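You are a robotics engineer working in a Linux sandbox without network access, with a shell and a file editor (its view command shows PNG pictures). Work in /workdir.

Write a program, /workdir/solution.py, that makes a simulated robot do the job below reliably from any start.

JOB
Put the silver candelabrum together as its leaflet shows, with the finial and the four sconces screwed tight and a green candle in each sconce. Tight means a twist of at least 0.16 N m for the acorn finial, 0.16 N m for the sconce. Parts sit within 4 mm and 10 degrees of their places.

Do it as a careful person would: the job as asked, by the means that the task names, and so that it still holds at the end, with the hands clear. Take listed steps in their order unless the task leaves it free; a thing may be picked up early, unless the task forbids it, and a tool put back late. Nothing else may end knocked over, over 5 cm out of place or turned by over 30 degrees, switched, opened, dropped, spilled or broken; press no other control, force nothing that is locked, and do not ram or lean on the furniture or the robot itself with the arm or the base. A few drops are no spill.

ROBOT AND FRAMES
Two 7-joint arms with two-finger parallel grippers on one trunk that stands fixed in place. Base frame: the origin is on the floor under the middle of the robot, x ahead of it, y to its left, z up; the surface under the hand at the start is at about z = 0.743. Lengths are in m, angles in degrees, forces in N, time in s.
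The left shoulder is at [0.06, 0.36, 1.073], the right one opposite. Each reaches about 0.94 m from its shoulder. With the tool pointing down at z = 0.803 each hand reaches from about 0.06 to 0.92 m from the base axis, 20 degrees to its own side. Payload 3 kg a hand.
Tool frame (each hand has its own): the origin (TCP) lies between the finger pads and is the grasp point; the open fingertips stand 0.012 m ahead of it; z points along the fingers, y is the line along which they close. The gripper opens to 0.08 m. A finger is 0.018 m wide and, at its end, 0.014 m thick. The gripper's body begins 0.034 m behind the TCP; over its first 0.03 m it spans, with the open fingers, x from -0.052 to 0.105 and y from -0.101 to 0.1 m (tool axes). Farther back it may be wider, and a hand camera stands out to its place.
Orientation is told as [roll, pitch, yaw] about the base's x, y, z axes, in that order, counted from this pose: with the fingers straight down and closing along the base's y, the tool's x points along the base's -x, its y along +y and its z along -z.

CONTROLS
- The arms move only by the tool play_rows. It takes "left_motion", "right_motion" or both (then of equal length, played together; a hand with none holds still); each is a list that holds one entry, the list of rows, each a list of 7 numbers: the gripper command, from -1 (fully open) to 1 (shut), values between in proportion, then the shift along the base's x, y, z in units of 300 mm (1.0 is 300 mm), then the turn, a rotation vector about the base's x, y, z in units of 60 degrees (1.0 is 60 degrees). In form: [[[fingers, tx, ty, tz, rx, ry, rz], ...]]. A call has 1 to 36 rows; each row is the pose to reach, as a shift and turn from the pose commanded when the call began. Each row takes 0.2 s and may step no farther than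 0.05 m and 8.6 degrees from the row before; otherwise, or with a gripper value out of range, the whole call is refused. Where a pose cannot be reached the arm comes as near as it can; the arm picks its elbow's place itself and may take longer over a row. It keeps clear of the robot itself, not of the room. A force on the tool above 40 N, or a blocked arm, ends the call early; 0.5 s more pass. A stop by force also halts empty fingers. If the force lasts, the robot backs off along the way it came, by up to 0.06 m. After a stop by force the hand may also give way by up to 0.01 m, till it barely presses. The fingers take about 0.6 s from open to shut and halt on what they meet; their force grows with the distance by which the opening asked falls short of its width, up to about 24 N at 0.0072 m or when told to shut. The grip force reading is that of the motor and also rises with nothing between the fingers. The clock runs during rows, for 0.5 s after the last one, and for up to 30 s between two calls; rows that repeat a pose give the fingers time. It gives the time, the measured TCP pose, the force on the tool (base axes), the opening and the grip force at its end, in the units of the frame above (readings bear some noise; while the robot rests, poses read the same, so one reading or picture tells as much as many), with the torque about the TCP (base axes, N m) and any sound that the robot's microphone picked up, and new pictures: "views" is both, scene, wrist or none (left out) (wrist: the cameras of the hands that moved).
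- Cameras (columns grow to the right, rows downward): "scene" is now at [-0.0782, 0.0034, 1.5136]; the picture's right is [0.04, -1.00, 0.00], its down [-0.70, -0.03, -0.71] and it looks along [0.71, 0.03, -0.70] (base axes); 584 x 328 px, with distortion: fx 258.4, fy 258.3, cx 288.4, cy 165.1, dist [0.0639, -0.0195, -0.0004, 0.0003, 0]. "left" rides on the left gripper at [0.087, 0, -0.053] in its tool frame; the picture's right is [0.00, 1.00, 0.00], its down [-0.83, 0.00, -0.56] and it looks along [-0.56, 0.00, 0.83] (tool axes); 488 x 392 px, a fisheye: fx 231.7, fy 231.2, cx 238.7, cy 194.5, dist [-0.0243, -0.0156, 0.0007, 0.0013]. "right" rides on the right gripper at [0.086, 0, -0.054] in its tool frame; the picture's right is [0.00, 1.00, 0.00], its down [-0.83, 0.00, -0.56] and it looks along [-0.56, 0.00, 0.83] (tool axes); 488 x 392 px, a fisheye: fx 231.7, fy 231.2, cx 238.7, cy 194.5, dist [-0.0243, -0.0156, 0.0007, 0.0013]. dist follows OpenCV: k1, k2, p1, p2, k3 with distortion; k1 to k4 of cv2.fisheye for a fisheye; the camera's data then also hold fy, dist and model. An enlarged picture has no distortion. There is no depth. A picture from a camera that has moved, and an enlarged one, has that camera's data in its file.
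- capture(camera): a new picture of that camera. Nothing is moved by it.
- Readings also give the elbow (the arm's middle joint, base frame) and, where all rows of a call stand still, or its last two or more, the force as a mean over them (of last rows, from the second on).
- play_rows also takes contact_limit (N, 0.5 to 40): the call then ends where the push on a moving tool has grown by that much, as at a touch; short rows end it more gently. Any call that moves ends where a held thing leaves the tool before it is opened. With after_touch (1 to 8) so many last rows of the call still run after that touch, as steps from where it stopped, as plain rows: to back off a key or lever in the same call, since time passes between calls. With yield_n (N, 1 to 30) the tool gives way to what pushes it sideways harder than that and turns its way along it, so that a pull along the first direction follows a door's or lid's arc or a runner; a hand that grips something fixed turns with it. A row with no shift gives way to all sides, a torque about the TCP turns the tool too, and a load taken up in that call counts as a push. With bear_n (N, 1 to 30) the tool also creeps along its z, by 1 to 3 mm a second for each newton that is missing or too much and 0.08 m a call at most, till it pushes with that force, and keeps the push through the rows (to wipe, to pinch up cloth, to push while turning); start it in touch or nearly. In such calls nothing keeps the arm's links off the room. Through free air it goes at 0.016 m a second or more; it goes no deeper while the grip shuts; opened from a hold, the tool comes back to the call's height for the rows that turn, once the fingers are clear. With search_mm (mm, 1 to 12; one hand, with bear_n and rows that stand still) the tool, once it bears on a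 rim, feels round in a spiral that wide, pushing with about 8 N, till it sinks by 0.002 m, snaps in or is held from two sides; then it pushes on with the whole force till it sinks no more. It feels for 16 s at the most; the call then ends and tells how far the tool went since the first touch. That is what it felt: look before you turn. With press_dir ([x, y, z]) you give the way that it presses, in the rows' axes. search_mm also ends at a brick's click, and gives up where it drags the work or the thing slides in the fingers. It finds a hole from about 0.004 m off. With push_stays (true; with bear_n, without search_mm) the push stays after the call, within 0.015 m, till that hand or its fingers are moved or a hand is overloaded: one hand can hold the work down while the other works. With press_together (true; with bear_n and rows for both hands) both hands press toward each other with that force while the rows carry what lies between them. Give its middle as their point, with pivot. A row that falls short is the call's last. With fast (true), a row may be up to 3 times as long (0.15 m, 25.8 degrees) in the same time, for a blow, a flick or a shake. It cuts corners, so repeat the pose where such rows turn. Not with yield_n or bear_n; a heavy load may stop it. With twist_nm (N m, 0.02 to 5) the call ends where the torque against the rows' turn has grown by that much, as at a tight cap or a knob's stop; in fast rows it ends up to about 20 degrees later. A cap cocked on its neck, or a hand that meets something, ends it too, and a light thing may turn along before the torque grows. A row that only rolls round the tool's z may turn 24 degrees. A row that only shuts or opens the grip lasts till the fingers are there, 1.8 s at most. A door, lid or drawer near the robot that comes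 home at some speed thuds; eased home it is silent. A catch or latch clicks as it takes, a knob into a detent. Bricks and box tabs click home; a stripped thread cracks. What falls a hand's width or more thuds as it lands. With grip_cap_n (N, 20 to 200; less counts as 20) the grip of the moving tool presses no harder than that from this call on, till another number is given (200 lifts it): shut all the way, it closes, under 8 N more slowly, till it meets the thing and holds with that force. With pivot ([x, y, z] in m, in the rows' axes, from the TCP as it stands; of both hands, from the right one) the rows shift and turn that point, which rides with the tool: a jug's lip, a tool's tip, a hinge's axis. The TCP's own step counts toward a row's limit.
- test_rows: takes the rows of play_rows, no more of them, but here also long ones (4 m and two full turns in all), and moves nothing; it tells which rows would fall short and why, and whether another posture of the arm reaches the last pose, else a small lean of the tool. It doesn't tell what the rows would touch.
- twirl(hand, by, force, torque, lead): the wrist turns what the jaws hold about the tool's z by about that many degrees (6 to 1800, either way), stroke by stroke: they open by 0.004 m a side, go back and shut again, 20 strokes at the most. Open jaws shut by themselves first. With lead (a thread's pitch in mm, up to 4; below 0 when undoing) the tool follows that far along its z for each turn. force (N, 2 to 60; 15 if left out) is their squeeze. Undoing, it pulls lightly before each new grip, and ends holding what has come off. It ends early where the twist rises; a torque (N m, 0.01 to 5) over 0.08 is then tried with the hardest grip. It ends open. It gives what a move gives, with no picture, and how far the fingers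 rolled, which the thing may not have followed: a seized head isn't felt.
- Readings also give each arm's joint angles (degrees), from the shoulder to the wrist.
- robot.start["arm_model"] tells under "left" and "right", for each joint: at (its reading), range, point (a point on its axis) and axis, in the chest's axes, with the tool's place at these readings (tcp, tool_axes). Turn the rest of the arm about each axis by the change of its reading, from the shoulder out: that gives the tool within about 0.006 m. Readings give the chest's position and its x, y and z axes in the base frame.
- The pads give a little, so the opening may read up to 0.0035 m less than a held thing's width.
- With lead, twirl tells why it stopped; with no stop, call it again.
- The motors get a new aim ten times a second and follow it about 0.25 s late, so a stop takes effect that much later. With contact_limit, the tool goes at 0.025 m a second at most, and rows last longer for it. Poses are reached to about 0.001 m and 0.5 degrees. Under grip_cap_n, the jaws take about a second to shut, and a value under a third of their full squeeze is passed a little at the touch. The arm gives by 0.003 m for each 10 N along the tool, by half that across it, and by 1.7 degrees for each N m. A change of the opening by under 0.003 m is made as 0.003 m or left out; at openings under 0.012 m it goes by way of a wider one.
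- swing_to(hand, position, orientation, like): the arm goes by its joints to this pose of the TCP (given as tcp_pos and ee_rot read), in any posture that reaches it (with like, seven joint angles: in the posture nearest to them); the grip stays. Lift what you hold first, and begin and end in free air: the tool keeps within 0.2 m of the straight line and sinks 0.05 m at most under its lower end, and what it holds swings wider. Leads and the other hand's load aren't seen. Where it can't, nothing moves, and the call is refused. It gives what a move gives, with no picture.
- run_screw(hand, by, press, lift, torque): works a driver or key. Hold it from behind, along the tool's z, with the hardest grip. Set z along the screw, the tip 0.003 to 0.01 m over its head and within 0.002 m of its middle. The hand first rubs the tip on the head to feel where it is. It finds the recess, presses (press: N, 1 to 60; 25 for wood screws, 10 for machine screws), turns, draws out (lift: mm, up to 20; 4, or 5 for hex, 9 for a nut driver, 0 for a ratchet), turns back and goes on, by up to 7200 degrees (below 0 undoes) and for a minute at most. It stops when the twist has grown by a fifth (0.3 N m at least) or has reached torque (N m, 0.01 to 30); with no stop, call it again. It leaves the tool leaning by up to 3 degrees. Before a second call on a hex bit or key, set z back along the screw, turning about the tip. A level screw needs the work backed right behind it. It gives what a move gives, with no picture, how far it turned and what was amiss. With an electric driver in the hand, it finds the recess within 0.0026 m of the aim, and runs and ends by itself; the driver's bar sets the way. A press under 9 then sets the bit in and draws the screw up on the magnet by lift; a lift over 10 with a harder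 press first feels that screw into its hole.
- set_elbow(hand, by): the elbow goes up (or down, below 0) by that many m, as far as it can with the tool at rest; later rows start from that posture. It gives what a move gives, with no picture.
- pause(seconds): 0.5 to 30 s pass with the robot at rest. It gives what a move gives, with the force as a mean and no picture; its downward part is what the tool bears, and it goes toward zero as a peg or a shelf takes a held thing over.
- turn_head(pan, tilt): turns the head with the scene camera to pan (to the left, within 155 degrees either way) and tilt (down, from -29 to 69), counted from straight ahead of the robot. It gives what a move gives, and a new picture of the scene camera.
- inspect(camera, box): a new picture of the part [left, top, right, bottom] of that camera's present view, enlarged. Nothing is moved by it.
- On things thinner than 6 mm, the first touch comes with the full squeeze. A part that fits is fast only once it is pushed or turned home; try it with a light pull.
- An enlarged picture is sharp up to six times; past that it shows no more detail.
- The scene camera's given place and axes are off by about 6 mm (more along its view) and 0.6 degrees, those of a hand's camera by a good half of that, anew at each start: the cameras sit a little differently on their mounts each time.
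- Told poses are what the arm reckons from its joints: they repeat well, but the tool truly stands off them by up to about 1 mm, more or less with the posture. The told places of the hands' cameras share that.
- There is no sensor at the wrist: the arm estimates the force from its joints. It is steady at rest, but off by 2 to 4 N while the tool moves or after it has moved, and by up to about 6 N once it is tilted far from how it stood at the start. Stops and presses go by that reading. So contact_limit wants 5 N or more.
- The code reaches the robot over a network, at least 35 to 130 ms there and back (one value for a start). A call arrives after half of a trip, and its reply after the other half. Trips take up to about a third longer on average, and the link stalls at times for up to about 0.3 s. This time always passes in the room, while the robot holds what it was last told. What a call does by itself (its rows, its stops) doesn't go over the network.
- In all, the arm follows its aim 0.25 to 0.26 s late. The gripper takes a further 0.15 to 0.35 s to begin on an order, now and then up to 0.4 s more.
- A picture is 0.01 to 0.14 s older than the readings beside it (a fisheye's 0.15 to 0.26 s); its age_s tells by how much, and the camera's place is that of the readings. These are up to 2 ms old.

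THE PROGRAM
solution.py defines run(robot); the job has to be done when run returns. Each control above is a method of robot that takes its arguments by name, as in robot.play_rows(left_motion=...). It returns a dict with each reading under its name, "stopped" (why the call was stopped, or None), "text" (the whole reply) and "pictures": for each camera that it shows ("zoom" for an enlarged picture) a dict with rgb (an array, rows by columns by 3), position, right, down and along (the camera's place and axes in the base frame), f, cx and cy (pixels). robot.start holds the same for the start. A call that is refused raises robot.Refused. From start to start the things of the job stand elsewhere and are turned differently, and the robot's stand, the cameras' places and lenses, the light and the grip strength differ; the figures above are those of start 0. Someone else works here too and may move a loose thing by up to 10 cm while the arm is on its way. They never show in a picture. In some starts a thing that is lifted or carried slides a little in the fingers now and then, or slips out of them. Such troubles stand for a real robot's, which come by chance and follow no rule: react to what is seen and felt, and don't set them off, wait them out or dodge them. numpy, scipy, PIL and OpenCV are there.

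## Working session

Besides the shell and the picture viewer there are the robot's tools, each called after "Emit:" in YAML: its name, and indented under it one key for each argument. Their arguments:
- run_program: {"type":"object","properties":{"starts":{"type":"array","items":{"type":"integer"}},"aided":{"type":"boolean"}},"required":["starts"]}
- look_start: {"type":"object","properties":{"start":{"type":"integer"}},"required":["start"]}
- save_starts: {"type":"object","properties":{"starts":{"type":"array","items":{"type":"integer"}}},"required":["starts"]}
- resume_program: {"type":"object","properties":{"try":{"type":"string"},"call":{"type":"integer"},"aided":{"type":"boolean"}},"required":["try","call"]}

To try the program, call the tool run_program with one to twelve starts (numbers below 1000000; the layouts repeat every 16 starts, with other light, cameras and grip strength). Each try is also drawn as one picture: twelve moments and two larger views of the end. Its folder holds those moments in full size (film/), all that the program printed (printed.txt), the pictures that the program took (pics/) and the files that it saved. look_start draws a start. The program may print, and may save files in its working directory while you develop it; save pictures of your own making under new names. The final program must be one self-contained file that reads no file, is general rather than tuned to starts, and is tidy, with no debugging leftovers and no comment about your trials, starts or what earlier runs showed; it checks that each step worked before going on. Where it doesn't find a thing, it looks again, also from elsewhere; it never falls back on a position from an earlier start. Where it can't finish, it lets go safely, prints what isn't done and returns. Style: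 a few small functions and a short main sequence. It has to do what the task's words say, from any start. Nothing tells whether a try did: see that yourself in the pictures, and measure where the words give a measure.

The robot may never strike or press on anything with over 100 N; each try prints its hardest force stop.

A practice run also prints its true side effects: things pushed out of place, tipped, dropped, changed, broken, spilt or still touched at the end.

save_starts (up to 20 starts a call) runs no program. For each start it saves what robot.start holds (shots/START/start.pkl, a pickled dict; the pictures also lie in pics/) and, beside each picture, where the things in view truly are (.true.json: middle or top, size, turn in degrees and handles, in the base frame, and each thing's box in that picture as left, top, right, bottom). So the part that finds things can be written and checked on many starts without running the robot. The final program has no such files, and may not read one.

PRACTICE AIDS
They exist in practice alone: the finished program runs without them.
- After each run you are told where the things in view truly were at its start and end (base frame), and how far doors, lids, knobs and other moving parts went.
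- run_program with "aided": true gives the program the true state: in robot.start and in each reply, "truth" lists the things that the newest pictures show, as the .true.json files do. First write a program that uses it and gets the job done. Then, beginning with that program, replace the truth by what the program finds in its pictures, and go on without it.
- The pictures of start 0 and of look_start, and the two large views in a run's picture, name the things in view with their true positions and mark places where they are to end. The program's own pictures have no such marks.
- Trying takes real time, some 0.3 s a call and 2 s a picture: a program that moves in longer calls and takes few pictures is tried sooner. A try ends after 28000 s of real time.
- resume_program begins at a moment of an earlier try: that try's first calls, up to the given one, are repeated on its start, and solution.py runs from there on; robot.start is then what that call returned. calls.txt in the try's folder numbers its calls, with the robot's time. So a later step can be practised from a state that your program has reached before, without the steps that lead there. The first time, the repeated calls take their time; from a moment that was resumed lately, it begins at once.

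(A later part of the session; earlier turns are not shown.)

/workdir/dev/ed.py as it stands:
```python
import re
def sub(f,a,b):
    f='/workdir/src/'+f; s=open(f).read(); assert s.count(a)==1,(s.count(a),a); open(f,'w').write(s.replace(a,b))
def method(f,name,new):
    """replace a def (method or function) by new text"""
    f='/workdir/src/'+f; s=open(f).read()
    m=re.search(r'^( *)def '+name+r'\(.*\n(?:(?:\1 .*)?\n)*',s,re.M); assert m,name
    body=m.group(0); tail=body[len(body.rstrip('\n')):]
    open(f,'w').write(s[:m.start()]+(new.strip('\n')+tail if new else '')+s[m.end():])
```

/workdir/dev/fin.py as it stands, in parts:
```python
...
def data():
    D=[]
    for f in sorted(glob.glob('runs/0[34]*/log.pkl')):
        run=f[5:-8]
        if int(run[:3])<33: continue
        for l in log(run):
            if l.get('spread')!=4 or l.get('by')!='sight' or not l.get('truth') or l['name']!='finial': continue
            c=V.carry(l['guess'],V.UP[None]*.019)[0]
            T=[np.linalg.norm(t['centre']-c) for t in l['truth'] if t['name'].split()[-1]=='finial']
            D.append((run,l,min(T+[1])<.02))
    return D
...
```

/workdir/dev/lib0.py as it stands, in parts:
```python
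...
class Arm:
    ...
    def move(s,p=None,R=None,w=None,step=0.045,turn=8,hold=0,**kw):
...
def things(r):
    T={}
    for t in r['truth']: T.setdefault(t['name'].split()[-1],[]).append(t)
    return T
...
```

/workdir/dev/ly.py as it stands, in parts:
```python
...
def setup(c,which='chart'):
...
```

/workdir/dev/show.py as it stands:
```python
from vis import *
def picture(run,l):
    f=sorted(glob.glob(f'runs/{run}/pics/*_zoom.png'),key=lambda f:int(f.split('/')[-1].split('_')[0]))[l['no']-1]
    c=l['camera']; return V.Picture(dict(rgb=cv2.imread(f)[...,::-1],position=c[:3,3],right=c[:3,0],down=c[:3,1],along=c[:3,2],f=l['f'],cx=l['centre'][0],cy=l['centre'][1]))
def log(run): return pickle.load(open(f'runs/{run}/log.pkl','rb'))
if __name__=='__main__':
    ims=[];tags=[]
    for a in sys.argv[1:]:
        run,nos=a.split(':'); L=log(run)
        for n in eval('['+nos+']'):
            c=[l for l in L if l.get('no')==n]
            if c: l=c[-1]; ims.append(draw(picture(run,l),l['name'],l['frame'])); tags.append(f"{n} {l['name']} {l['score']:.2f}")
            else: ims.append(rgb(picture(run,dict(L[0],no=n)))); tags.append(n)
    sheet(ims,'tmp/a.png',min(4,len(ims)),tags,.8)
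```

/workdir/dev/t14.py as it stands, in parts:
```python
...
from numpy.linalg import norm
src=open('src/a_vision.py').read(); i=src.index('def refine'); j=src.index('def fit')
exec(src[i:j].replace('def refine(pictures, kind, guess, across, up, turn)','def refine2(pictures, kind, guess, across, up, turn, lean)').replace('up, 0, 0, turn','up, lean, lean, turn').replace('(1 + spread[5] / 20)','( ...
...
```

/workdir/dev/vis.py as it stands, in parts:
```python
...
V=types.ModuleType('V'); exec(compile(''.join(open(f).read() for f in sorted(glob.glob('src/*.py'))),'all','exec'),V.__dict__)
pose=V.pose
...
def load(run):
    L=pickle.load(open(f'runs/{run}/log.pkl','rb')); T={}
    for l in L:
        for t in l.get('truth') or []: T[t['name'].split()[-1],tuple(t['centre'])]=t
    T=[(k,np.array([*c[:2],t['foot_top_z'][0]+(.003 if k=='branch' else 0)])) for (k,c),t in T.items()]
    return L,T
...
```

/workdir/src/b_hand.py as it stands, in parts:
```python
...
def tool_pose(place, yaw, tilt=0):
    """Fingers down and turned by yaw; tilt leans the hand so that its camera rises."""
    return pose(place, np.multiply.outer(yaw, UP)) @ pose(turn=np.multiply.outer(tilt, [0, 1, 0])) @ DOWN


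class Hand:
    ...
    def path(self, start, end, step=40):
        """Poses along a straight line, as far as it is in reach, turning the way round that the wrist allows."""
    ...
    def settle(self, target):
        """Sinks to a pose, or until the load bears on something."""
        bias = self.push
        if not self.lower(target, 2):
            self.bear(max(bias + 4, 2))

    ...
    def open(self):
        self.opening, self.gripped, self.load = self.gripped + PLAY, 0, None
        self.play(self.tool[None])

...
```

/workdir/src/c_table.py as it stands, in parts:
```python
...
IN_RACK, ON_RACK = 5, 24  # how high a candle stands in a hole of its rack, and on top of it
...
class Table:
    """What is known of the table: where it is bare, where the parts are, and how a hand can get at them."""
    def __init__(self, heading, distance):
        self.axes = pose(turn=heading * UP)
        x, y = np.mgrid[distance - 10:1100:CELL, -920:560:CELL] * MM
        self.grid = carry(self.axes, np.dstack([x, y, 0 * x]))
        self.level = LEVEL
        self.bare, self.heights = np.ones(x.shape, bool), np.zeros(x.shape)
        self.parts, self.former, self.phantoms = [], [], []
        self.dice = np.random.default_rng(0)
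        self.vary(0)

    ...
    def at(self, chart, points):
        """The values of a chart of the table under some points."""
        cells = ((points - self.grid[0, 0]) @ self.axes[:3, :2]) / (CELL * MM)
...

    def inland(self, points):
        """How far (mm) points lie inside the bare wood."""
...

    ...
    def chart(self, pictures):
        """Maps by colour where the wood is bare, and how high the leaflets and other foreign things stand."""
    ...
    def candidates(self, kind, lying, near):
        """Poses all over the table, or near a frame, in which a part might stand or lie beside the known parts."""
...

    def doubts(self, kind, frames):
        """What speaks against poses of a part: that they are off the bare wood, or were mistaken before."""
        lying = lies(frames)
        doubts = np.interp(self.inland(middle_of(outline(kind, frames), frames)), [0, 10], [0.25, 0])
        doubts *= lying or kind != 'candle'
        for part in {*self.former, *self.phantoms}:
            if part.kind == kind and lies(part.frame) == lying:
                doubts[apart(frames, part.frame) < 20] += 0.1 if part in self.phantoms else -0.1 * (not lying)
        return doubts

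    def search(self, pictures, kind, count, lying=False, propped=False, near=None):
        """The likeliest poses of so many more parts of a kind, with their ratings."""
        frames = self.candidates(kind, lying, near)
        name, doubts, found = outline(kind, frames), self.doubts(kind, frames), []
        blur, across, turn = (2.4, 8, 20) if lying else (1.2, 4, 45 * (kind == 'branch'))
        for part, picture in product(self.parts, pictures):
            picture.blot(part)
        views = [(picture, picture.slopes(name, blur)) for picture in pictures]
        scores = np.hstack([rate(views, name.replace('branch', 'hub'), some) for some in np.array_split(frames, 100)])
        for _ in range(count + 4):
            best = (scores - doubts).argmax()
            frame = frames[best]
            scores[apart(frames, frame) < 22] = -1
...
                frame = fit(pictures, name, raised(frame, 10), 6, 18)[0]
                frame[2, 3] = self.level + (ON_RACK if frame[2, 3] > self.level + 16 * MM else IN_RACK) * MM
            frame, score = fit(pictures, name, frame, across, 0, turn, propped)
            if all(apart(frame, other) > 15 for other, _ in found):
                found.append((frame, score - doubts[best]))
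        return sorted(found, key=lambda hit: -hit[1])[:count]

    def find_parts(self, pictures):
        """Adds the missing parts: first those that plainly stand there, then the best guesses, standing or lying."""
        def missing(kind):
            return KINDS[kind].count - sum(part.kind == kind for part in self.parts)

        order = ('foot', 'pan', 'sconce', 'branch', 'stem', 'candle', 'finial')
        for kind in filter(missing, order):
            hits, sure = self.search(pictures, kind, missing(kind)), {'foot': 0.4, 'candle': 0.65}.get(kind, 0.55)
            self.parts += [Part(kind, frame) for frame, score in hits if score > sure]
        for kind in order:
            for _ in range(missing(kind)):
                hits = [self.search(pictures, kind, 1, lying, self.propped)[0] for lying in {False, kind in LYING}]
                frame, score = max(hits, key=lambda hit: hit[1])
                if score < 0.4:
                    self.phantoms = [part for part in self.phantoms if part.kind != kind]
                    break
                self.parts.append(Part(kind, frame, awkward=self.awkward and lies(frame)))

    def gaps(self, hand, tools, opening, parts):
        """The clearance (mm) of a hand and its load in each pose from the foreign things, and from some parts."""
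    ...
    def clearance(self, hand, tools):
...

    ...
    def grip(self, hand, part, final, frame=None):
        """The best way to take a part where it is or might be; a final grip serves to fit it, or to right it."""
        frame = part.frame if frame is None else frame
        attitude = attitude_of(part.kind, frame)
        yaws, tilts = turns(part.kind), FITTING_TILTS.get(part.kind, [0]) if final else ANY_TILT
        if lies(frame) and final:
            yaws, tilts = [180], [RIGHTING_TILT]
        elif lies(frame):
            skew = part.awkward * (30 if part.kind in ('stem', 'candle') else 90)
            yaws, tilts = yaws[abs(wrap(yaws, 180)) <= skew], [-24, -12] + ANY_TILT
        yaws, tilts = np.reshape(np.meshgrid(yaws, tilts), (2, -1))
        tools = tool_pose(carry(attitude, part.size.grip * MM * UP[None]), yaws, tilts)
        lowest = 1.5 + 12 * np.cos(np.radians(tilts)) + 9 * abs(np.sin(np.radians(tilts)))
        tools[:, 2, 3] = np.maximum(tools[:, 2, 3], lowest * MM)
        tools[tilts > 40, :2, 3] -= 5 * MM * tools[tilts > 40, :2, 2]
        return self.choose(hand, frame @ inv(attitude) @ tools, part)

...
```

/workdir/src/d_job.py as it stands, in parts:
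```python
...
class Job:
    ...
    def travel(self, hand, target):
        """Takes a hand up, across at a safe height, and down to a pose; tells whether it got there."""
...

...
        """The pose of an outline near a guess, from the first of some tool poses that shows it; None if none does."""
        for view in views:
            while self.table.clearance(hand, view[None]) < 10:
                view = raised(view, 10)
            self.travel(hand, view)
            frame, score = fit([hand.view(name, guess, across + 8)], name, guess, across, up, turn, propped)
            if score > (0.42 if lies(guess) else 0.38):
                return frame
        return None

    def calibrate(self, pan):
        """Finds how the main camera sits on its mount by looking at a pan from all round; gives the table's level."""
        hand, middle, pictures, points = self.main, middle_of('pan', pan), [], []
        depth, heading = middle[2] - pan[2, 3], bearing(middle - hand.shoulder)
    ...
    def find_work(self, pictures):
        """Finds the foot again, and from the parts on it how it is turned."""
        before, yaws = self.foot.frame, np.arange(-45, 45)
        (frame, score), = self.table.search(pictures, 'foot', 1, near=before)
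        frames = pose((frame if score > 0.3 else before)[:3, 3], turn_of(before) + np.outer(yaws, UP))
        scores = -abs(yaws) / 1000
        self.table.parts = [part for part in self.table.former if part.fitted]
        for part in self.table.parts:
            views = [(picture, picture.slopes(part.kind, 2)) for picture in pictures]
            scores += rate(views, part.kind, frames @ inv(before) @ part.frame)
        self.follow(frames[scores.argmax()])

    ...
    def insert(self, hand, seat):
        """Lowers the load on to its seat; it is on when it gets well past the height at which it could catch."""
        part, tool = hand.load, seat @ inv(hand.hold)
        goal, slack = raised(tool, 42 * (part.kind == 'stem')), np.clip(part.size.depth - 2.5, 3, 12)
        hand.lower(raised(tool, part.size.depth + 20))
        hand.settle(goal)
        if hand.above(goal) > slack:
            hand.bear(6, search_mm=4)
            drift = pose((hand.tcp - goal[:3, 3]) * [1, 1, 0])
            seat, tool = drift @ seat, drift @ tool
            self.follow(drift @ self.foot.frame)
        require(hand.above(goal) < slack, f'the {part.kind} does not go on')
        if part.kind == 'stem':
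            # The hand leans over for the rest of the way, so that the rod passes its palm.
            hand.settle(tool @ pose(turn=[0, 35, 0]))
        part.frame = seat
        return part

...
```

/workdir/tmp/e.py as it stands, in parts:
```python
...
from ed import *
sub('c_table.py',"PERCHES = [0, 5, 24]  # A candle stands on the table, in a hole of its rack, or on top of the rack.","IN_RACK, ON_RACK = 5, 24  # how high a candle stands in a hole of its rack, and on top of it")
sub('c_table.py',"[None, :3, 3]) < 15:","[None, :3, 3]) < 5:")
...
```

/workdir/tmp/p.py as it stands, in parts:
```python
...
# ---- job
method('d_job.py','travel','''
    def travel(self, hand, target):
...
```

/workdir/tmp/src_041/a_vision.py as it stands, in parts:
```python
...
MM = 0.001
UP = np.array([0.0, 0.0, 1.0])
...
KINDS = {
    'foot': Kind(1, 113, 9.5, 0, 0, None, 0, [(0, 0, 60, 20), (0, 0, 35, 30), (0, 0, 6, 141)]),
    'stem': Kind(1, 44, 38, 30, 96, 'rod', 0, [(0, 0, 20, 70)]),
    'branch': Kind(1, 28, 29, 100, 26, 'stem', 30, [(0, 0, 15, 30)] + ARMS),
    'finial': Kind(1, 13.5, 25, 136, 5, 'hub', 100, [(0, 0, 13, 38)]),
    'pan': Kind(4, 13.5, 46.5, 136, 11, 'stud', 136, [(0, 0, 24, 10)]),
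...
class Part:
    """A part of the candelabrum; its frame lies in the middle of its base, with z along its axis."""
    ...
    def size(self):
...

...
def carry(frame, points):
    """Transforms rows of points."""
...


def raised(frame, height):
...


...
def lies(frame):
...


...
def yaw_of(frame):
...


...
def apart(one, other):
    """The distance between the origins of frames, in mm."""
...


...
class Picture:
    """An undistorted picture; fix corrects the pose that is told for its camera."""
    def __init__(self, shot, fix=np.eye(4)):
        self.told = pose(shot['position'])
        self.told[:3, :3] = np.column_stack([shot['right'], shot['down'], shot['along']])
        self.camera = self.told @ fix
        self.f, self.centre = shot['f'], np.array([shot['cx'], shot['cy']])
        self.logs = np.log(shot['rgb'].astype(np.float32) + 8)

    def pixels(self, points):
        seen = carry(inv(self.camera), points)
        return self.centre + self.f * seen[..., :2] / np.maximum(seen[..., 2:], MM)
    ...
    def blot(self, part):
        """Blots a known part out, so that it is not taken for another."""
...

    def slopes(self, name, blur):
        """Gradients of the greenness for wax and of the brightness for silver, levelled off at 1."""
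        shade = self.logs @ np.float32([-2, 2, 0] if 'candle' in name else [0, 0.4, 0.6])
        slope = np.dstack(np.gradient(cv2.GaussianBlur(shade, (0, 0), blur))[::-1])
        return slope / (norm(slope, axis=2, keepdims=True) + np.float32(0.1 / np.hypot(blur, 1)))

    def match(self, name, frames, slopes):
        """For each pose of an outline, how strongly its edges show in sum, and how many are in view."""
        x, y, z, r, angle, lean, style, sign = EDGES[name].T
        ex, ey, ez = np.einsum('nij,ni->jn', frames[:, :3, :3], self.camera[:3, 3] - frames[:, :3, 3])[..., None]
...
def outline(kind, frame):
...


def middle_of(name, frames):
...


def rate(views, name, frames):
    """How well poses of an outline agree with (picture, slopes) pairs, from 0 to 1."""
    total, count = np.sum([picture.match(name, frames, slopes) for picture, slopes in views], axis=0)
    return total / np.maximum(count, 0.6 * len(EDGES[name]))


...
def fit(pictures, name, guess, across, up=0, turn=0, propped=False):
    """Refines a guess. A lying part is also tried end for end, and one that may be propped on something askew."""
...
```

```bash
cd /workdir; python3 - <<'E'
import sys; sys.path.insert(0,'dev')
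from ed import *
method('d_job.py','sight','''    def sight(self, hand, views, name, guess, across, up=0, turn=0, propped=False):
        """Looks for an outline near a guess, from one tool pose after another; gives its pose, or None."""
        seen, best = None, 0.37
        for view in views:
            while self.table.clearance(hand, view[None]) < 10:
                view = raised(view, 10)
            self.travel(hand, view)
            frame, score = fit([hand.view(name, guess, across + 8)], name, guess, across, up, turn, propped)
            if score > 0.45:
                return frame
            if score > best:
                seen, best = frame, score
        return seen
''')
method('c_table.py','doubts','''    def doubts(self, kind, frames):
        """What speaks against poses of a part: that they are off the bare wood, or were mistaken before."""
        lying, name = lies(frames), outline(kind, frames)
        doubts = np.interp(self.inland(middle_of(name, frames)), [0, 10], [0.25, 0]) * (name != 'candle')
        if lying and self.backdrop:  # No part lies at first, so what looked like one even then is something else.
            doubts += np.maximum(rate(edges_in(self.backdrop, name, 2), name, frames), 0)
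        for part in {*self.former, *self.phantoms}:
            if part.kind == kind and lies(part.frame) == lying:
                doubts[apart(frames, part.frame) < 20] += 0.1 if part in self.phantoms else -0.1 * (not lying)
        return doubts
''')
method('c_table.py','search','''    def search(self, pictures, kind, count, lying=False, propped=False, near=None):
        """The likeliest poses of so many more parts of a kind, with their ratings."""
        frames, found = self.candidates(kind, lying, near), []
        name, (blur, across, turn) = outline(kind, frames), (2.4, 8, 20) if lying else (1.2, 4, 45 * (kind == 'branch'))
        for part, picture in product(self.parts, pictures):
            picture.blot(part)
        views = edges_in(pictures, name, blur)
        scores = np.hstack([rate(views, name.replace('branch', 'hub'), some) for some in np.array_split(frames, 100)])
        likely = np.argsort(-scores)[:12000]
        frames, scores = frames[likely], scores[likely] - self.doubts(kind, frames[likely])
        for _ in range(count + 4):
            frame = frames[scores.argmax()]
            scores[apart(frames, frame) < 22] = -1
            frame, score = fit(pictures, name, self.racked(pictures, name, frame), across, 0, turn, propped)
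            if all(apart(frame, other) > 15 for other, _ in found):
                found.append((frame, score - self.doubts(kind, frame[None])[0]))
        return sorted(found, key=lambda hit: -hit[1])[:count]

    def racked(self, pictures, name, frame):
        """Lifts the pose of a candle that stands in or on the rack to its true height."""
        if name == 'candle' and self.at(ndimage.uniform_filter(1.0 * self.bare, 15), frame[None, :3, 3]) < 0.45:
            frame = fit(pictures, name, raised(frame, 10), 6, 18)[0]
            frame[2, 3] = self.level + (ON_RACK if frame[2, 3] > self.level + 16 * MM else IN_RACK) * MM
        return frame
''')
sub('a_vision.py','''def rate(views, name, frames):''','''def edges_in(pictures, name, blur):
    return [(picture, picture.slopes(name, blur)) for picture in pictures]


def rate(views, name, frames):''')
sub('a_vision.py',"        views = [(picture, picture.slopes(name, blur)) for picture in pictures]\n","        views = edges_in(pictures, name, blur)\n")
sub('d_job.py',"""            views = [(picture, picture.slopes(part.kind, 2)) for picture in pictures]
            scores += rate(views, part.kind,""","""            scores += rate(edges_in(pictures, part.kind, 2), part.kind,""")
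sub('c_table.py',"self.parts, self.former, self.phantoms = [], [], []","self.parts, self.former, self.phantoms, self.backdrop = [], [], [], []")
sub('c_table.py',"""                self.parts.append(Part(kind, frame, awkward=self.awkward and lies(frame)))
""","""                self.parts.append(Part(kind, frame, awkward=self.awkward and lies(frame)))
        self.backdrop = self.backdrop or pictures
""")
sub('c_table.py',"""        tools = tool_pose(carry(attitude, part.size.grip * MM * UP[None]), yaws, tilts)
""","""        height = part.size.grip + 4 * part.awkward * np.sign(part.size.bulk[0][3] / 2 - part.size.grip)
        tools = tool_pose(carry(attitude, height * MM * UP[None]), yaws, tilts)
""")
E
cat > dev/ly4.py <<'E'
from ly import *
C=pickle.load(open('tmp/ly.pkl','rb')); cache={}
for n in range(int(sys.argv[1]),len(C),2):
    c=C[n]; k=c['kind']; name='lying '+k; T,P=setup(c)
    if c['run'] not in cache:
        T0,P0=setup(c,'first'); cache={c['run']:P0}
        for p in T0.parts:
            for q in P0: q.blot(p)
    T.backdrop=cache[c['run']]
    mid=lambda f:V.carry(f,V.UP[None]*V.KINDS[k].bulk[0][3]/2e3)[0]
    d=lambda H:' '.join(f"{s:.2f}@{norm(mid(f)[:2]-c['true'])*1e3:.0f}" for f,s in H)
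    print(k[:2],n,c['run'][1:3]+c['run'][9:],c['n'],'L',d(T.search(P,k,3,True)),'S',d(T.search(P,k,2)),flush=True)
E
export OMP_NUM_THREADS=1 OPENBLAS_NUM_THREADS=1; (python3 dev/ly4.py 0 & python3 dev/ly4.py 1; wait) | sort
```

```text
ca 1 341 23 L 0.78@1 0.42@18 0.33@63 S 0.50@213 0.45@415
ca 10 34118 21 L 0.75@1 0.55@30 0.52@20 S 0.58@138 0.47@161
ca 11 343 5 L 0.68@5 0.42@10 S 0.48@55 0.43@439
ca 12 343 8 L 0.54@5 0.24@56 0.15@42 S 0.44@489 0.37@233
ca 13 343 9 L 0.76@1 0.37@36 0.31@35 S 0.44@703 0.39@483
ca 15 345 12 L 0.75@6 0.36@38 0.34@8 S 0.45@43 0.43@352
ca 16 348 5 L 0.76@6 0.41@44 S 0.49@471 0.42@784
ca 20 35208 14 L 0.74@4 0.66@3 0.33@31 S 0.43@433 0.36@200
ca 21 35209 5 L 0.76@6 0.75@4 0.52@27 S 0.42@39 0.37@201
ca 22 35209 12 L 0.77@3 0.69@45 0.67@27 S 0.73@44 0.52@106
ca 30 35210 17 L 0.78@1 0.50@14 S 0.47@659 0.46@862
ca 35 35211 29 L 0.80@4 0.39@13 0.38@19 S 0.49@278 0.46@252
ca 36 35212 4 L 0.61@5 0.43@2 0.40@28 S 0.51@273 0.43@479
fi 2 34108 2 L 0.55@2 0.49@14 0.43@2 S 0.60@312 0.32@219
fi 3 34108 3 L 0.51@13 0.45@2 0.37@12 S 0.61@312 0.35@267
fi 37 35217 1 L 0.63@3 0.37@936 0.35@11 S 0.37@593 0.36@544
sc 17 349 2 L 0.42@3 0.30@418 0.27@20 S 0.24@385 0.23@376
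sc 18 349 4 L 0.39@618 0.33@732 0.32@727 S 0.28@685 0.26@662
sc 19 349 5 L 0.30@730 0.29@20 0.28@690 S 0.29@658 0.28@683
sc 23 35210 1 L 0.57@3 0.34@778 0.32@10 S 0.18@761 0.15@430
sc 24 35210 2 L 0.59@3 0.57@18 0.31@12 S 0.18@518 0.18@430
sc 25 35210 4 L 0.61@2 0.54@12 0.47@15 S 0.25@534 0.18@431
sc 26 35210 5 L 0.64@2 0.35@10 0.31@12 S 0.19@764 0.16@386
sc 27 35210 7 L 0.46@2 0.34@9 0.29@10 S 0.17@626 0.17@748
sc 28 35210 8 L 0.47@2 0.37@622 0.35@633 S 0.28@484 0.19@748
sc 29 35210 16 L 0.65@4 0.39@10 0.33@15 S 0.16@481 0.15@837
sc 31 35211 25 L 0.47@3 0.40@19 0.38@17 S 0.19@8 0.19@25
sc 32 35211 26 L 0.49@4 0.41@18 0.40@315 S 0.23@147 0.18@909
sc 33 35211 27 L 0.55@2 0.38@9 0.36@20 S 0.22@1092 0.22@125
sc 34 35211 28 L 0.51@2 0.38@19 0.35@11 S 0.20@185 0.19@136
sc 38 41223 1 L 0.47@3 0.38@10 0.36@9 S 0.24@15 0.22@1037
sc 4 34108 30 L 0.52@4 0.45@25 0.42@16 S 0.23@19 0.22@41
sc 40 41326 4 L 0.34@3 0.32@10 0.29@14 S 0.25@726 0.23@616
sc 41 41326 5 L 0.41@6 0.31@18 0.31@10 S 0.24@476 0.23@706
sc 43 42326 1 L 0.45@3 0.31@8 0.29@9 S 0.23@893 0.21@675
sc 44 42390 1 L 0.33@14 0.33@4 0.31@13 S 0.31@705 0.26@568
sc 45 42390 2 L 0.34@413 0.30@6 0.28@16 S 0.25@432 0.22@706
sc 5 34111 3 L 0.45@20 0.42@19 0.42@5 S 0.23@16 0.20@759
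sc 6 34111 4 L 0.44@2 0.44@20 0.38@446 S 0.27@588 0.19@783
sc 7 34111 14 L 0.38@6 0.35@294 0.35@16 S 0.35@731 0.28@674
sc 8 34111 15 L 0.45@6 0.37@14 0.29@17 S 0.23@478 0.22@731
st 0 341 1 L 0.58@3 0.16@10 S 0.41@765 0.40@1030
st 14 345 1 L 0.54@3 0.28@19 0.27@16 S 0.31@714 0.30@747
st 39 41326 3 L 0.50@5 0.28@18 0.28@9 S 0.39@817 0.34@475
st 42 41341 2 L 0.56@5 0.36@680 0.31@20 S 0.40@1025 0.38@1021
st 9 34118 2 L 0.53@4 0.23@13 0.22@11 S 0.37@256 0.35@428
```

```bash
cd /workdir; grep -n -E "PHANTOM finial|finial 0.(3[5-9]|4)" runs/034_start108/trace.txt | head -5 | cut -c1-160; grep -h "PHANTOM [a-z]" runs/0[34]*/trace.txt | awk '{print $4}' | sort | uniq -c;  grep "PHANTOM finial" runs/0[34]*/trace.txt | head; n=$(grep -E "finial 0.(3[5-9]|4)" runs/034_start108/trace.txt | head -2 | grep -o '#[0-9]*' | tr -d '#' | paste -sd,); python3 dev/show.py 034_start108:$n
```

```text
42:[205 424s] PHANTOM finial [ 0.795 -0.472]
46:[213 458s]   #38 finial 0.37 d [ 0.6 -0.6  0. ] 0.0 err [ 126.9 -285.6    7.6] tilt 90
50:[218 466s]   #39 finial 0.40 d [ 1.5 -1.1  0. ] 0.0 err [ 127.8 -286.1    7.6] tilt 90
75:[308 671s]   #56 lying finial 0.41 d [ 9.4 29.4  0. ] 165.7 err [ -6.5 -13.6   1.2] tilt 90
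76:[313 678s]   #57 lying finial 0.39 d [-2.  -3.7  9.3] 20.9 err [-15.   -9.5  14.7] tilt 90
      3 branch
     45 candle
     29 finial
     38 foot
      2 pan
      1 sconce
      1 stem
runs/034_start108/trace.txt:[205 424s] PHANTOM finial [ 0.795 -0.472]
runs/035_start211/trace.txt:[411 1052s] PHANTOM finial [ 0.779 -0.495]
runs/035_start211/trace.txt:[541 1342s] PHANTOM finial [ 0.772 -0.549]
runs/035_start211/trace.txt:[582 1430s] PHANTOM finial [ 0.772 -0.549]
runs/035_start211/trace.txt:[621 1515s] PHANTOM finial [ 0.772 -0.549]
runs/035_start211/trace.txt:[660 1602s] PHANTOM finial [ 0.772 -0.549]
runs/035_start211/trace.txt:[697 1691s] PHANTOM finial [ 0.772 -0.549]
runs/035_start211/trace.txt:[738 1779s] PHANTOM finial [ 0.772 -0.549]
runs/035_start211/trace.txt:[778 1870s] PHANTOM finial [ 0.772 -0.548]
runs/035_start211/trace.txt:[819 1962s] PHANTOM finial [ 0.772 -0.549]
```

View /workdir/tmp/a.png

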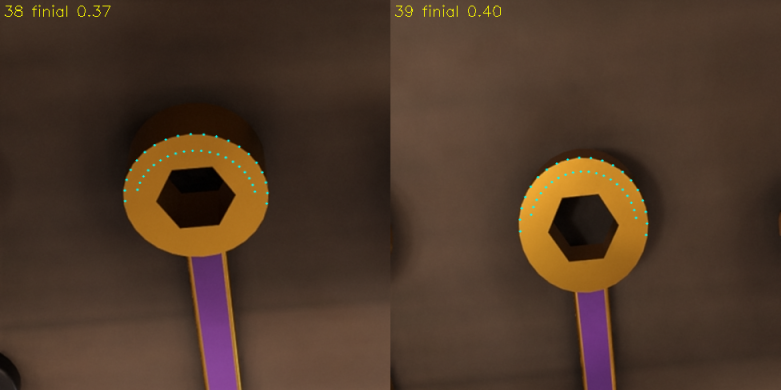

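```bash
cd /workdir; python3 - <<'E'
import sys; sys.path.insert(0,'dev')
from ed import *
sub('a_vision.py',"""        self.logs = np.log(shot['rgb'].astype(np.float32) + 8)
""","""        self.logs = np.log(shot['rgb'].astype(np.float32) + 8)
        tint = cv2.GaussianBlur(self.logs[..., 0] - self.logs[..., 2], (0, 0), 1)
        self.gaudy = np.float32(abs(tint - np.median(tint)) > 0.6)
""")
method('a_vision.py','slopes','''    def slopes(self, name, blur):
        """Gradients, levelled off at 1: of the greenness for wax, and for silver of the brightness of plain things."""
        wax = 'candle' in name
        shade = self.logs @ np.float32([-2, 2, 0] if wax else [0, 0.4, 0.6])
        slope = np.dstack(np.gradient(cv2.GaussianBlur(shade, (0, 0), blur))[::-1])
        if not wax:
            slope[cv2.GaussianBlur(self.gaudy, (0, 0), blur + 1) > 0.15] = 0
        return slope / (norm(slope, axis=2, keepdims=True) + np.float32(0.1 / np.hypot(blur, 1)))
''')
E
cat > dev/veto.py <<'E'
from show import *
import collections
from numpy.linalg import norm
D=collections.defaultdict(list)
for f in sorted(glob.glob('runs/0[34]*/log.pkl')):
    run=f[5:-8]
    if int(run[:3])<41 and '034_start108' not in run: continue
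    for l in log(run):
        if l.get('by')!='sight' or l['score']<.35 or 'candle' in l['name']: continue
        p=picture(run,l); b=max(1,1.3e-3*p.f/norm(l['frame'][:3,3]-p.camera[:3,3])*('lying' in l['name'] or l['name']=='foot'))
        a=V.rate(V.edges_in([p],l['name'],b),l['name'],l['frame'][None])[0]; p.gaudy*=0
        o=V.rate(V.edges_in([p],l['name'],b),l['name'],l['frame'][None])[0]
        D[l['name']].append((round(float(a-o),2),round(float(a),2),run[1:3]+'_'+run[9:],l['no']))
for k in sorted(D): v=sorted(D[k]); print(k,len(v),v[:4])
E
python3 dev/veto.py; cat > dev/first.py <<'E'
from show import *
from numpy.linalg import norm
import re
runs=sorted(f[5:-8] for f in glob.glob('runs/0[234]*/log.pkl') if int(f[5:8])>=int(sys.argv[2]))[int(sys.argv[1])::2]
for run in runs:
    C=[l for l in log(run) if l['name']=='chart']
    if not C or run in('035_start223',): continue
    c=C[0]; P=[picture(run,p) for p in c['pics']]; T=V.Table(V.yaw_of(c['axes']),c.get('edge',510)); T.level=c['level']; T.chart(P); o=''
    for k in ('foot','pan','sconce','branch','stem','candle','finial'):
        n=V.KINDS[k].count; H=T.search(P,k,n+1); T.parts+=[V.Part(k,f) for f,s in H[:n]]; o+=f" {k[:2]} {H[n-1][1]:.2f}/{H[-1][1]:.2f}"
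    print(run,o,H[0][0][:2,3].round(2),flush=True)
E
export OMP_NUM_THREADS=1 OPENBLAS_NUM_THREADS=1; (python3 dev/first.py 0 35 & python3 dev/first.py 1 35; wait) | sort
```

```text
branch 48 [(-0.12, 0.71, '41_338', 19), (-0.02, 0.72, '41_392', 24), (-0.01, 0.63, '42_303', 22), (-0.01, 0.68, '34_108', 29)]
finial 34 [(-0.4, 0.0, '34_108', 39), (-0.37, 0.0, '34_108', 38), (0.0, 0.35, '42_390', 24), (0.0, 0.39, '42_326', 25)]
foot 41 [(0.0, 0.46, '42_305', 14), (0.0, 0.48, '41_326', 21), (0.0, 0.49, '41_223', 14), (0.0, 0.49, '42_303', 14)]
hub 19 [(0.0, 0.46, '41_341', 56), (0.0, 0.47, '42_389', 30), (0.0, 0.52, '42_326', 24), (0.0, 0.53, '42_341', 27)]
lying finial 8 [(-0.13, 0.36, '34_108', 79), (-0.07, 0.5, '34_108', 86), (-0.05, 0.35, '34_108', 78), (-0.05, 0.54, '34_108', 93)]
lying sconce 14 [(-0.24, 0.12, '42_390', 82), (0.0, 0.4, '42_326', 55), (0.0, 0.41, '42_326', 57), (0.0, 0.44, '42_326', 58)]
lying stem 8 [(-0.09, 0.53, '41_326', 37), (-0.07, 0.54, '41_326', 36), (0.0, 0.52, '41_341', 31), (0.0, 0.52, '41_341', 32)]
pan 247 [(-0.05, 0.46, '41_326', 56), (-0.05, 0.7, '41_392', 50), (-0.04, 0.62, '42_303', 29), (-0.04, 0.62, '42_390', 45)]
rod 20 [(0.0, 0.36, '41_326', 41), (0.0, 0.42, '42_302', 17), (0.0, 0.42, '42_390', 16), (0.0, 0.55, '42_305', 16)]
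sconce 234 [(-0.08, 0.67, '42_302', 60), (-0.07, 0.7, '41_223', 64), (-0.05, 0.67, '41_326', 72), (-0.03, 0.7, '41_392', 53)]
square 19 [(-0.07, 0.72, '42_303', 21), (0.0, 0.53, '42_341', 24), (0.0, 0.71, '41_324', 22), (0.0, 0.72, '42_389', 27)]
stem 72 [(0.0, 0.4, '41_341', 49), (0.0, 0.41, '42_373', 24), (0.0, 0.42, '42_389', 23), (0.0, 0.43, '42_390', 19)]
stud 72 [(0.0, 0.58, '42_390', 32), (0.0, 0.59, '41_326', 61), (0.0, 0.59, '42_326', 33), (0.0, 0.6, '41_213', 51)]
035_start208  fo 0.70/0.14 pa 0.67/0.27 sc 0.67/0.20 br 0.74/0.26 st 0.85/0.24 ca 0.72/0.50 fi 0.64/0.21 [0.63 0.37]
035_start209  fo 0.71/0.14 pa 0.64/0.25 sc 0.75/0.24 br 0.71/0.30 st 0.84/0.39 ca 0.72/0.43 fi 0.58/0.21 [0.57 0.32]
035_start210  fo 0.68/0.13 pa 0.71/0.29 sc 0.73/0.21 br 0.71/0.27 st 0.85/0.31 ca 0.74/0.45 fi 0.62/0.23 [0.59 0.3 ]
035_start211  fo 0.64/0.17 pa 0.68/0.31 sc 0.59/0.18 br 0.67/0.23 st 0.81/0.33 ca 0.69/0.48 fi 0.54/0.21 [0.68 0.27]
035_start212  fo 0.67/0.17 pa 0.65/0.28 sc 0.71/0.22 br 0.70/0.26 st 0.85/0.27 ca 0.73/0.50 fi 0.60/0.22 [0.67 0.23]
035_start214  fo 0.71/0.14 pa 0.64/0.28 sc 0.74/0.23 br 0.72/0.28 st 0.83/0.34 ca 0.74/0.43 fi 0.53/0.22 [0.65 0.27]
035_start215  fo 0.61/0.14 pa 0.66/0.28 sc 0.70/0.18 br 0.67/0.24 st 0.81/0.27 ca 0.70/0.49 fi 0.44/0.20 [0.73 0.14]
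035_start217  fo 0.71/0.13 pa 0.64/0.26 sc 0.73/0.24 br 0.72/0.27 st 0.86/0.24 ca 0.72/0.49 fi 0.53/0.21 [0.61 0.18]
041_start213  fo 0.63/0.15 pa 0.67/0.29 sc 0.67/0.15 br 0.67/0.28 st 0.80/0.34 ca 0.70/0.38 fi 0.55/0.22 [0.3  0.66]
041_start223  fo 0.69/0.16 pa 0.64/0.29 sc 0.70/0.26 br 0.71/0.28 st 0.85/0.40 ca 0.73/0.44 fi 0.62/0.22 [0.53 0.33]
041_start324  fo 0.70/0.18 pa 0.62/0.27 sc 0.70/0.24 br 0.71/0.26 st 0.84/0.41 ca 0.73/0.33 fi 0.66/0.21 [0.31 0.64]
041_start326  fo 0.70/0.14 pa 0.61/0.27 sc 0.71/0.21 br 0.71/0.29 st 0.83/0.35 ca 0.72/0.42 fi 0.53/0.21 [ 0.65 -0.27]
041_start338  fo 0.67/0.14 pa 0.70/0.31 sc 0.69/0.27 br 0.68/0.29 st 0.82/0.35 ca 0.72/0.43 fi 0.61/0.22 [0.59 0.3 ]
041_start341  fo 0.71/0.15 pa 0.65/0.25 sc 0.78/0.20 br 0.75/0.25 st 0.87/0.35 ca 0.77/0.41 fi 0.59/0.25 [0.3  0.66]
041_start358  fo 0.71/0.14 pa 0.66/0.27 sc 0.64/0.23 br 0.72/0.34 st 0.83/0.39 ca 0.75/0.32 fi 0.62/0.32 [0.27 0.65]
041_start392  fo 0.71/0.17 pa 0.61/0.36 sc 0.65/0.29 br 0.68/0.28 st 0.82/0.34 ca 0.75/0.47 fi 0.57/0.45 [0.64 0.29]
042_start300  fo 0.70/0.16 pa 0.64/0.27 sc 0.76/0.27 br 0.69/0.27 st 0.85/0.35 ca 0.74/0.43 fi 0.53/0.26 [0.67 0.16]
042_start301  fo 0.67/0.17 pa 0.66/0.30 sc 0.73/0.18 br 0.68/0.30 st 0.81/0.27 ca 0.68/0.42 fi 0.40/0.22 [0.57 0.21]
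042_start302  fo 0.70/0.17 pa 0.63/0.32 sc 0.77/0.24 br 0.70/0.24 st 0.85/0.43 ca 0.73/0.42 fi 0.65/0.22 [0.71 0.23]
042_start303  fo 0.67/0.15 pa 0.62/0.32 sc 0.74/0.26 br 0.69/0.22 st 0.83/0.40 ca 0.71/0.41 fi 0.63/0.26 [0.54 0.33]
042_start305  fo 0.65/0.13 pa 0.63/0.29 sc 0.67/0.22 br 0.66/0.28 st 0.79/0.32 ca 0.68/0.40 fi 0.56/0.20 [0.57 0.32]
042_start326  fo 0.71/0.14 pa 0.64/0.28 sc 0.73/0.22 br 0.72/0.36 st 0.84/0.38 ca 0.72/0.42 fi 0.63/0.21 [ 0.65 -0.27]
042_start341  fo 0.70/0.15 pa 0.62/0.25 sc 0.70/0.19 br 0.74/0.24 st 0.87/0.36 ca 0.77/0.39 fi 0.62/0.24 [0.3  0.66]
042_start373  fo 0.62/0.13 pa 0.65/0.29 sc 0.66/0.16 br 0.67/0.26 st 0.81/0.41 ca 0.70/0.38 fi 0.51/0.23 [0.3  0.66]
042_start389  fo 0.65/0.14 pa 0.69/0.28 sc 0.66/0.18 br 0.68/0.26 st 0.82/0.31 ca 0.70/0.40 fi 0.52/0.19 [0.3  0.66]
042_start390  fo 0.72/0.14 pa 0.58/0.26 sc 0.74/0.23 br 0.73/0.35 st 0.86/0.39 ca 0.76/0.44 fi 0.49/0.25 [ 0.65 -0.27]
```

```bash
cd /workdir; python3 - <<'E'
import sys; sys.path.insert(0,'dev')
from ed import *
sub('c_table.py',"if score < 0.4:","if score < 0.28:")
sub('d_job.py',"""            hand.settle(tool @ pose(turn=[0, 35, 0]))""","""            hand.move(raised(tool, 42))
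            hand.settle(tool @ pose(turn=[0, 35, 0]))""")
E
grep -B5 -A4 "passed its limit" runs/042_start300/trace.txt | cut -c1-220; awk '$1>=34 && $1<=43' runs/042_start389/joints.txt; grep -h "passed its limit" runs/0[34]*/trace.txt | wc -l; cat > dev/edge2.py <<'E'
from show import *
import os
bad=0
for n in sorted(map(int,os.listdir('shots'))):
    s=pickle.load(open(f'shots/{n}/start.pkl','rb')); p=V.Picture(s['pictures']['scene']); pan=s['head pan, tilt'][0]
    yaws,d=np.mgrid[pan-32:pan+32,420:600:2].reshape(2,-1); E=V.pose(V.LEVEL*V.UP,np.outer(yaws,V.UP))@V.pose(np.outer(d,[.001,0,0]))
    a=V.rate([(p,p.slopes('table',1))],'table',E); p.gaudy*=0; b=V.rate([(p,p.slopes('table',1))],'table',E)
    if a.argmax()!=b.argmax() or b.max()-a.max()>.05: print(n,yaws[a.argmax()],d[a.argmax()],a.max().round(2),'|',yaws[b.argmax()],d[b.argmax()],b.max().round(2))
    bad=max(bad,d[a.argmax()])
print(bad)
E
python3 dev/edge2.py
```

```text
[499 997s] SEATED sconce True 0.71
[503 1005s]   #53 sconce 0.81 d [ 1.5 -1.   0. ] 0.0 err [-0.7 -0.  -0.3] tilt 0
[503 1005s] PICK right sconce [ 0.826 -0.155  0.759] y-97 t0
[512 1024s]   #54 pan 0.65 d [1.1 1.3 0. ] 0.0 err [ 0.1 -0.5 -0.3] tilt 0
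[516 1033s] INSERT sconce [-0.6  0.4  0.2] [-1.6, -2.4, 0.9] w 29.3
[546 1092s]   STOP play_rows stopped in row 1 (right hand): the force on the tool passed its limit at 40 N (the readings are from after the stop); the commanded pose is now the measured one [-1.1, -1.3, -0.8] [-0.2, 1.2,
[605 1165s] TIGHT sconce 28 [-0.5  0.4 -0.3] -0.09/29.3 -0.03/30.2 0.06/29.1 -0.02/30.2 0.08/29.1 0.00/29.1 0.04/29.1 0.17/29.0 0.07/29.7 -0.04/29.6 -0.03/29.6 -0.02/29.6 -0.02/29.6 -0.02/29.6 -0.02/29.5 -0.02/29.5 -0.02
[608 1172s]   #55 sconce 0.73 d [-1.2  0.3 -0.8] 0.0 err [-0.  -0.3 -1.1] tilt 0
[608 1172s] SEATED sconce True 0.73
[612 1180s]   #56 sconce 0.83 d [0.9 0.2 0. ] 0.0 err [-0.7 -0.4 -0.3] tilt 0
34 play_ l [0.477 0.628 0.843] [ 0  0 30] [-47  16  13 138  -7  27   2] [1.1, 0.7, -1.7] 0.0259
35 play_ l [0.477 0.627 0.843] [ 0  0 30] [-46  16  13 138  -7  27   3] [-0.8, -1.8, -1.8] 0.0092
36 play_ l [0.477 0.628 0.868] [ 0  0 30] [-47  12  14 138  -5  31   1] [0.6, 0.1, -11.7] 0.0081
37 play_ l [0.49  0.651 0.873] [ 0  0 25] [-48  14  14 134  -6  32  -5] [1.1, 0.6, -1.5] 0.0122
38 pause r [ 0.389 -0.5    1.103] [0 0 0] [  1 -38 -21 147 -14  70 -11] [0.7, 0.5, 0.1] 0.0799
39 play_ l [0.49  0.652 0.871] [ 0  0 25] [-48  15  13 134  -6  32  -5] [1.4, -1.4, 4.3] 0.0056
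40 play_ l [0.49  0.652 0.871] [ 0  0 25] [-48  15  13 134  -6  32  -5] [2.0, 0.5, -0.2] 0.0056
41 play_ l [0.49  0.652 0.871] [ 0  0 25] [-48  15  13 134  -6  32  -5] [2.1, 0.4, -0.2] 0.0056
42 play_ l [0.49  0.652 0.871] [ 0  0 25] [-48  15  13 134  -6  32  -5] [2.0, 0.4, 0.0] 0.0056
43 play_ l [0.49  0.652 0.871] [ 0  0 25] [-48  15  13 134  -6  33  -5] [-0.8, -1.7, 2.9] 0.0056
15
1 3.6000000000000014 520.0 0.79 | 3.6000000000000014 518.0 0.86
2 -0.8000000000000007 542.0 0.69 | -0.8000000000000007 538.0 0.81
3 -7.0 514.0 0.51 | -6.0 504.0 0.69
4 -3.200000000000003 516.0 0.79 | -3.200000000000003 512.0 0.85
5 3.1000000000000014 528.0 0.79 | 3.1000000000000014 528.0 0.85
8 -3.200000000000003 524.0 0.75 | -3.200000000000003 522.0 0.83
9 -7.100000000000001 526.0 0.72 | -8.100000000000001 532.0 0.85
10 -2.8999999999999986 512.0 0.73 | -2.8999999999999986 510.0 0.85
11 -5.200000000000003 542.0 0.64 | -5.200000000000003 540.0 0.7
12 -3.6000000000000014 526.0 0.79 | -2.6000000000000014 520.0 0.83
13 -4.799999999999997 504.0 0.79 | -4.799999999999997 502.0 0.84
14 -3.8999999999999986 540.0 0.81 | -3.8999999999999986 538.0 0.86
15 5.600000000000001 514.0 0.83 | 6.600000000000001 508.0 0.84
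301 -3.6000000000000014 518.0 0.79 | -3.6000000000000014 516.0 0.84
302 -4.200000000000003 542.0 0.68 | -4.200000000000003 538.0 0.79
303 5.699999999999999 506.0 0.51 | 5.699999999999999 500.0 0.87
304 3.6000000000000014 538.0 0.8 | 4.600000000000001 530.0 0.85
305 2.8999999999999986 516.0 0.75 | 2.8999999999999986 516.0 0.83
306 -0.8999999999999986 570.0 0.57 | -0.8999999999999986 562.0 0.85
307 -5.899999999999999 516.0 0.76 | -5.899999999999999 514.0 0.85
308 -3.6000000000000014 526.0 0.7 | -3.6000000000000014 522.0 0.85
309 2.1999999999999993 512.0 0.76 | 2.1999999999999993 510.0 0.86
310 -4.899999999999999 550.0 0.79 | -4.899999999999999 548.0 0.85
311 -3.3000000000000007 510.0 0.75 | -3.3000000000000007 508.0 0.82
314 -4.0 496.0 0.8 | -4.0 494.0 0.84
316 -2.200000000000003 526.0 0.79 | -2.200000000000003 526.0 0.85
317 -4.799999999999997 526.0 0.8 | -3.799999999999997 520.0 0.84
318 -2.6000000000000014 540.0 0.62 | -2.6000000000000014 540.0 0.68
319 5.899999999999999 536.0 0.71 | 4.899999999999999 540.0 0.85
320 5.100000000000001 530.0 0.66 | 4.100000000000001 534.0 0.84
321 2.8999999999999986 528.0 0.71 | 2.8999999999999986 524.0 0.86
322 -1.3999999999999986 530.0 0.82 | -0.3999999999999986 526.0 0.85
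324 42.4 528.0 0.64 | 41.4 534.0 0.76
325 1.1999999999999993 530.0 0.79 | 1.1999999999999993 526.0 0.87
327 -4.0 510.0 0.82 | -4.0 508.0 0.85
328 -2.1999999999999993 540.0 0.73 | -2.1999999999999993 536.0 0.86
329 -7.100000000000001 522.0 0.79 | -7.100000000000001 520.0 0.83
330 -3.6000000000000014 516.0 0.76 | -3.6000000000000014 514.0 0.82
331 -6.299999999999997 542.0 0.58 | -6.299999999999997 534.0 0.88
332 -2.3999999999999986 538.0 0.8 | -2.3999999999999986 536.0 0.85
333 -4.199999999999999 522.0 0.73 | -4.199999999999999 520.0 0.83
334 -3.1999999999999993 526.0 0.74 | -3.1999999999999993 522.0 0.86
336 4.0 534.0 0.69 | 4.0 524.0 0.87
337 3.0 498.0 0.78 | 3.0 498.0 0.86
338 0.10000000000000142 542.0 0.78 | 0.10000000000000142 540.0 0.85
339 -4.699999999999999 530.0 0.8 | -4.699999999999999 528.0 0.86
340 -3.5 530.0 0.67 | -3.5 524.0 0.87
341 47.3 512.0 0.63 | 47.3 506.0 0.75
342 -3.799999999999997 542.0 0.73 | -3.799999999999997 542.0 0.8
343 -3.3999999999999986 512.0 0.74 | -3.3999999999999986 510.0 0.8
344 -2.8999999999999986 526.0 0.7 | -2.8999999999999986 526.0 0.79
345 -6.699999999999999 508.0 0.77 | -6.699999999999999 506.0 0.87
346 -2.299999999999997 504.0 0.67 | -3.299999999999997 508.0 0.85
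347 -5.299999999999997 536.0 0.76 | -5.299999999999997 534.0 0.86
348 -2.3999999999999986 520.0 0.71 | -2.3999999999999986 518.0 0.78
349 -3.8000000000000007 508.0 0.83 | -3.8000000000000007 506.0 0.85
351 6.699999999999999 520.0 0.74 | 6.699999999999999 518.0 0.85
352 5.100000000000001 520.0 0.78 | 5.100000000000001 520.0 0.83
353 3.1999999999999993 512.0 0.79 | 3.1999999999999993 510.0 0.83
354 -1.5 542.0 0.81 | -1.5 540.0 0.85
355 -5.100000000000001 506.0 0.7 | -5.100000000000001 506.0 0.76
356 -3.3000000000000007 522.0 0.72 | -3.3000000000000007 520.0 0.85
357 2.3000000000000007 532.0 0.74 | 2.3000000000000007 530.0 0.86
359 -2.8999999999999986 516.0 0.67 | -3.8999999999999986 520.0 0.8
360 -2.700000000000003 528.0 0.64 | -2.700000000000003 524.0 0.77
362 -3.700000000000003 522.0 0.78 | -3.700000000000003 520.0 0.82
363 -5.600000000000001 528.0 0.56 | -6.600000000000001 530.0 0.81
364 -2.1000000000000014 524.0 0.75 | -3.1000000000000014 530.0 0.82
365 -4.300000000000001 514.0 0.7 | -4.300000000000001 510.0 0.87
366 -3.8999999999999986 518.0 0.7 | -3.8999999999999986 512.0 0.87
367 7.199999999999999 518.0 0.62 | 7.199999999999999 514.0 0.85
368 3.6999999999999993 536.0 0.79 | 4.699999999999999 530.0 0.82
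369 2.8000000000000007 516.0 0.77 | 2.8000000000000007 514.0 0.87
370 0.0 550.0 0.72 | 0.0 544.0 0.87
371 -6.0 536.0 0.69 | -6.0 532.0 0.86
372 -3.5 520.0 0.71 | -3.5 514.0 0.87
374 -4.700000000000003 538.0 0.71 | -4.700000000000003 534.0 0.86
375 -3.1999999999999993 520.0 0.7 | -3.1999999999999993 520.0 0.76
376 -3.0 526.0 0.73 | -3.0 524.0 0.84
377 -7.200000000000003 498.0 0.71 | -8.200000000000003 504.0 0.84
379 -6.699999999999999 516.0 0.81 | -6.699999999999999 514.0 0.84
381 -4.5 498.0 0.69 | -3.5 492.0 0.73
382 -2.6000000000000014 530.0 0.75 | -2.6000000000000014 528.0 0.83
383 6.399999999999999 526.0 0.72 | 6.399999999999999 522.0 0.86
384 4.100000000000001 534.0 0.8 | 4.100000000000001 532.0 0.84
385 2.6000000000000014 524.0 0.76 | 2.6000000000000014 522.0 0.85
387 -4.300000000000001 532.0 0.73 | -4.300000000000001 532.0 0.81
388 -3.799999999999997 532.0 0.79 | -3.799999999999997 530.0 0.81
389 46.9 512.0 0.68 | 46.9 508.0 0.75
391 -3.200000000000003 514.0 0.69 | -3.200000000000003 512.0 0.82
392 -2.1000000000000014 540.0 0.74 | -2.1000000000000014 534.0 0.87
393 -7.200000000000003 514.0 0.59 | -7.200000000000003 510.0 0.74
394 -3.8999999999999986 512.0 0.68 | -3.8999999999999986 510.0 0.73
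395 -5.5 518.0 0.81 | -5.5 518.0 0.86
396 -1.6000000000000014 508.0 0.63 | -2.6000000000000014 512.0 0.86
397 -4.200000000000003 520.0 0.69 | -4.200000000000003 514.0 0.86
398 -3.700000000000003 522.0 0.63 | -3.700000000000003 514.0 0.87
570.0
```

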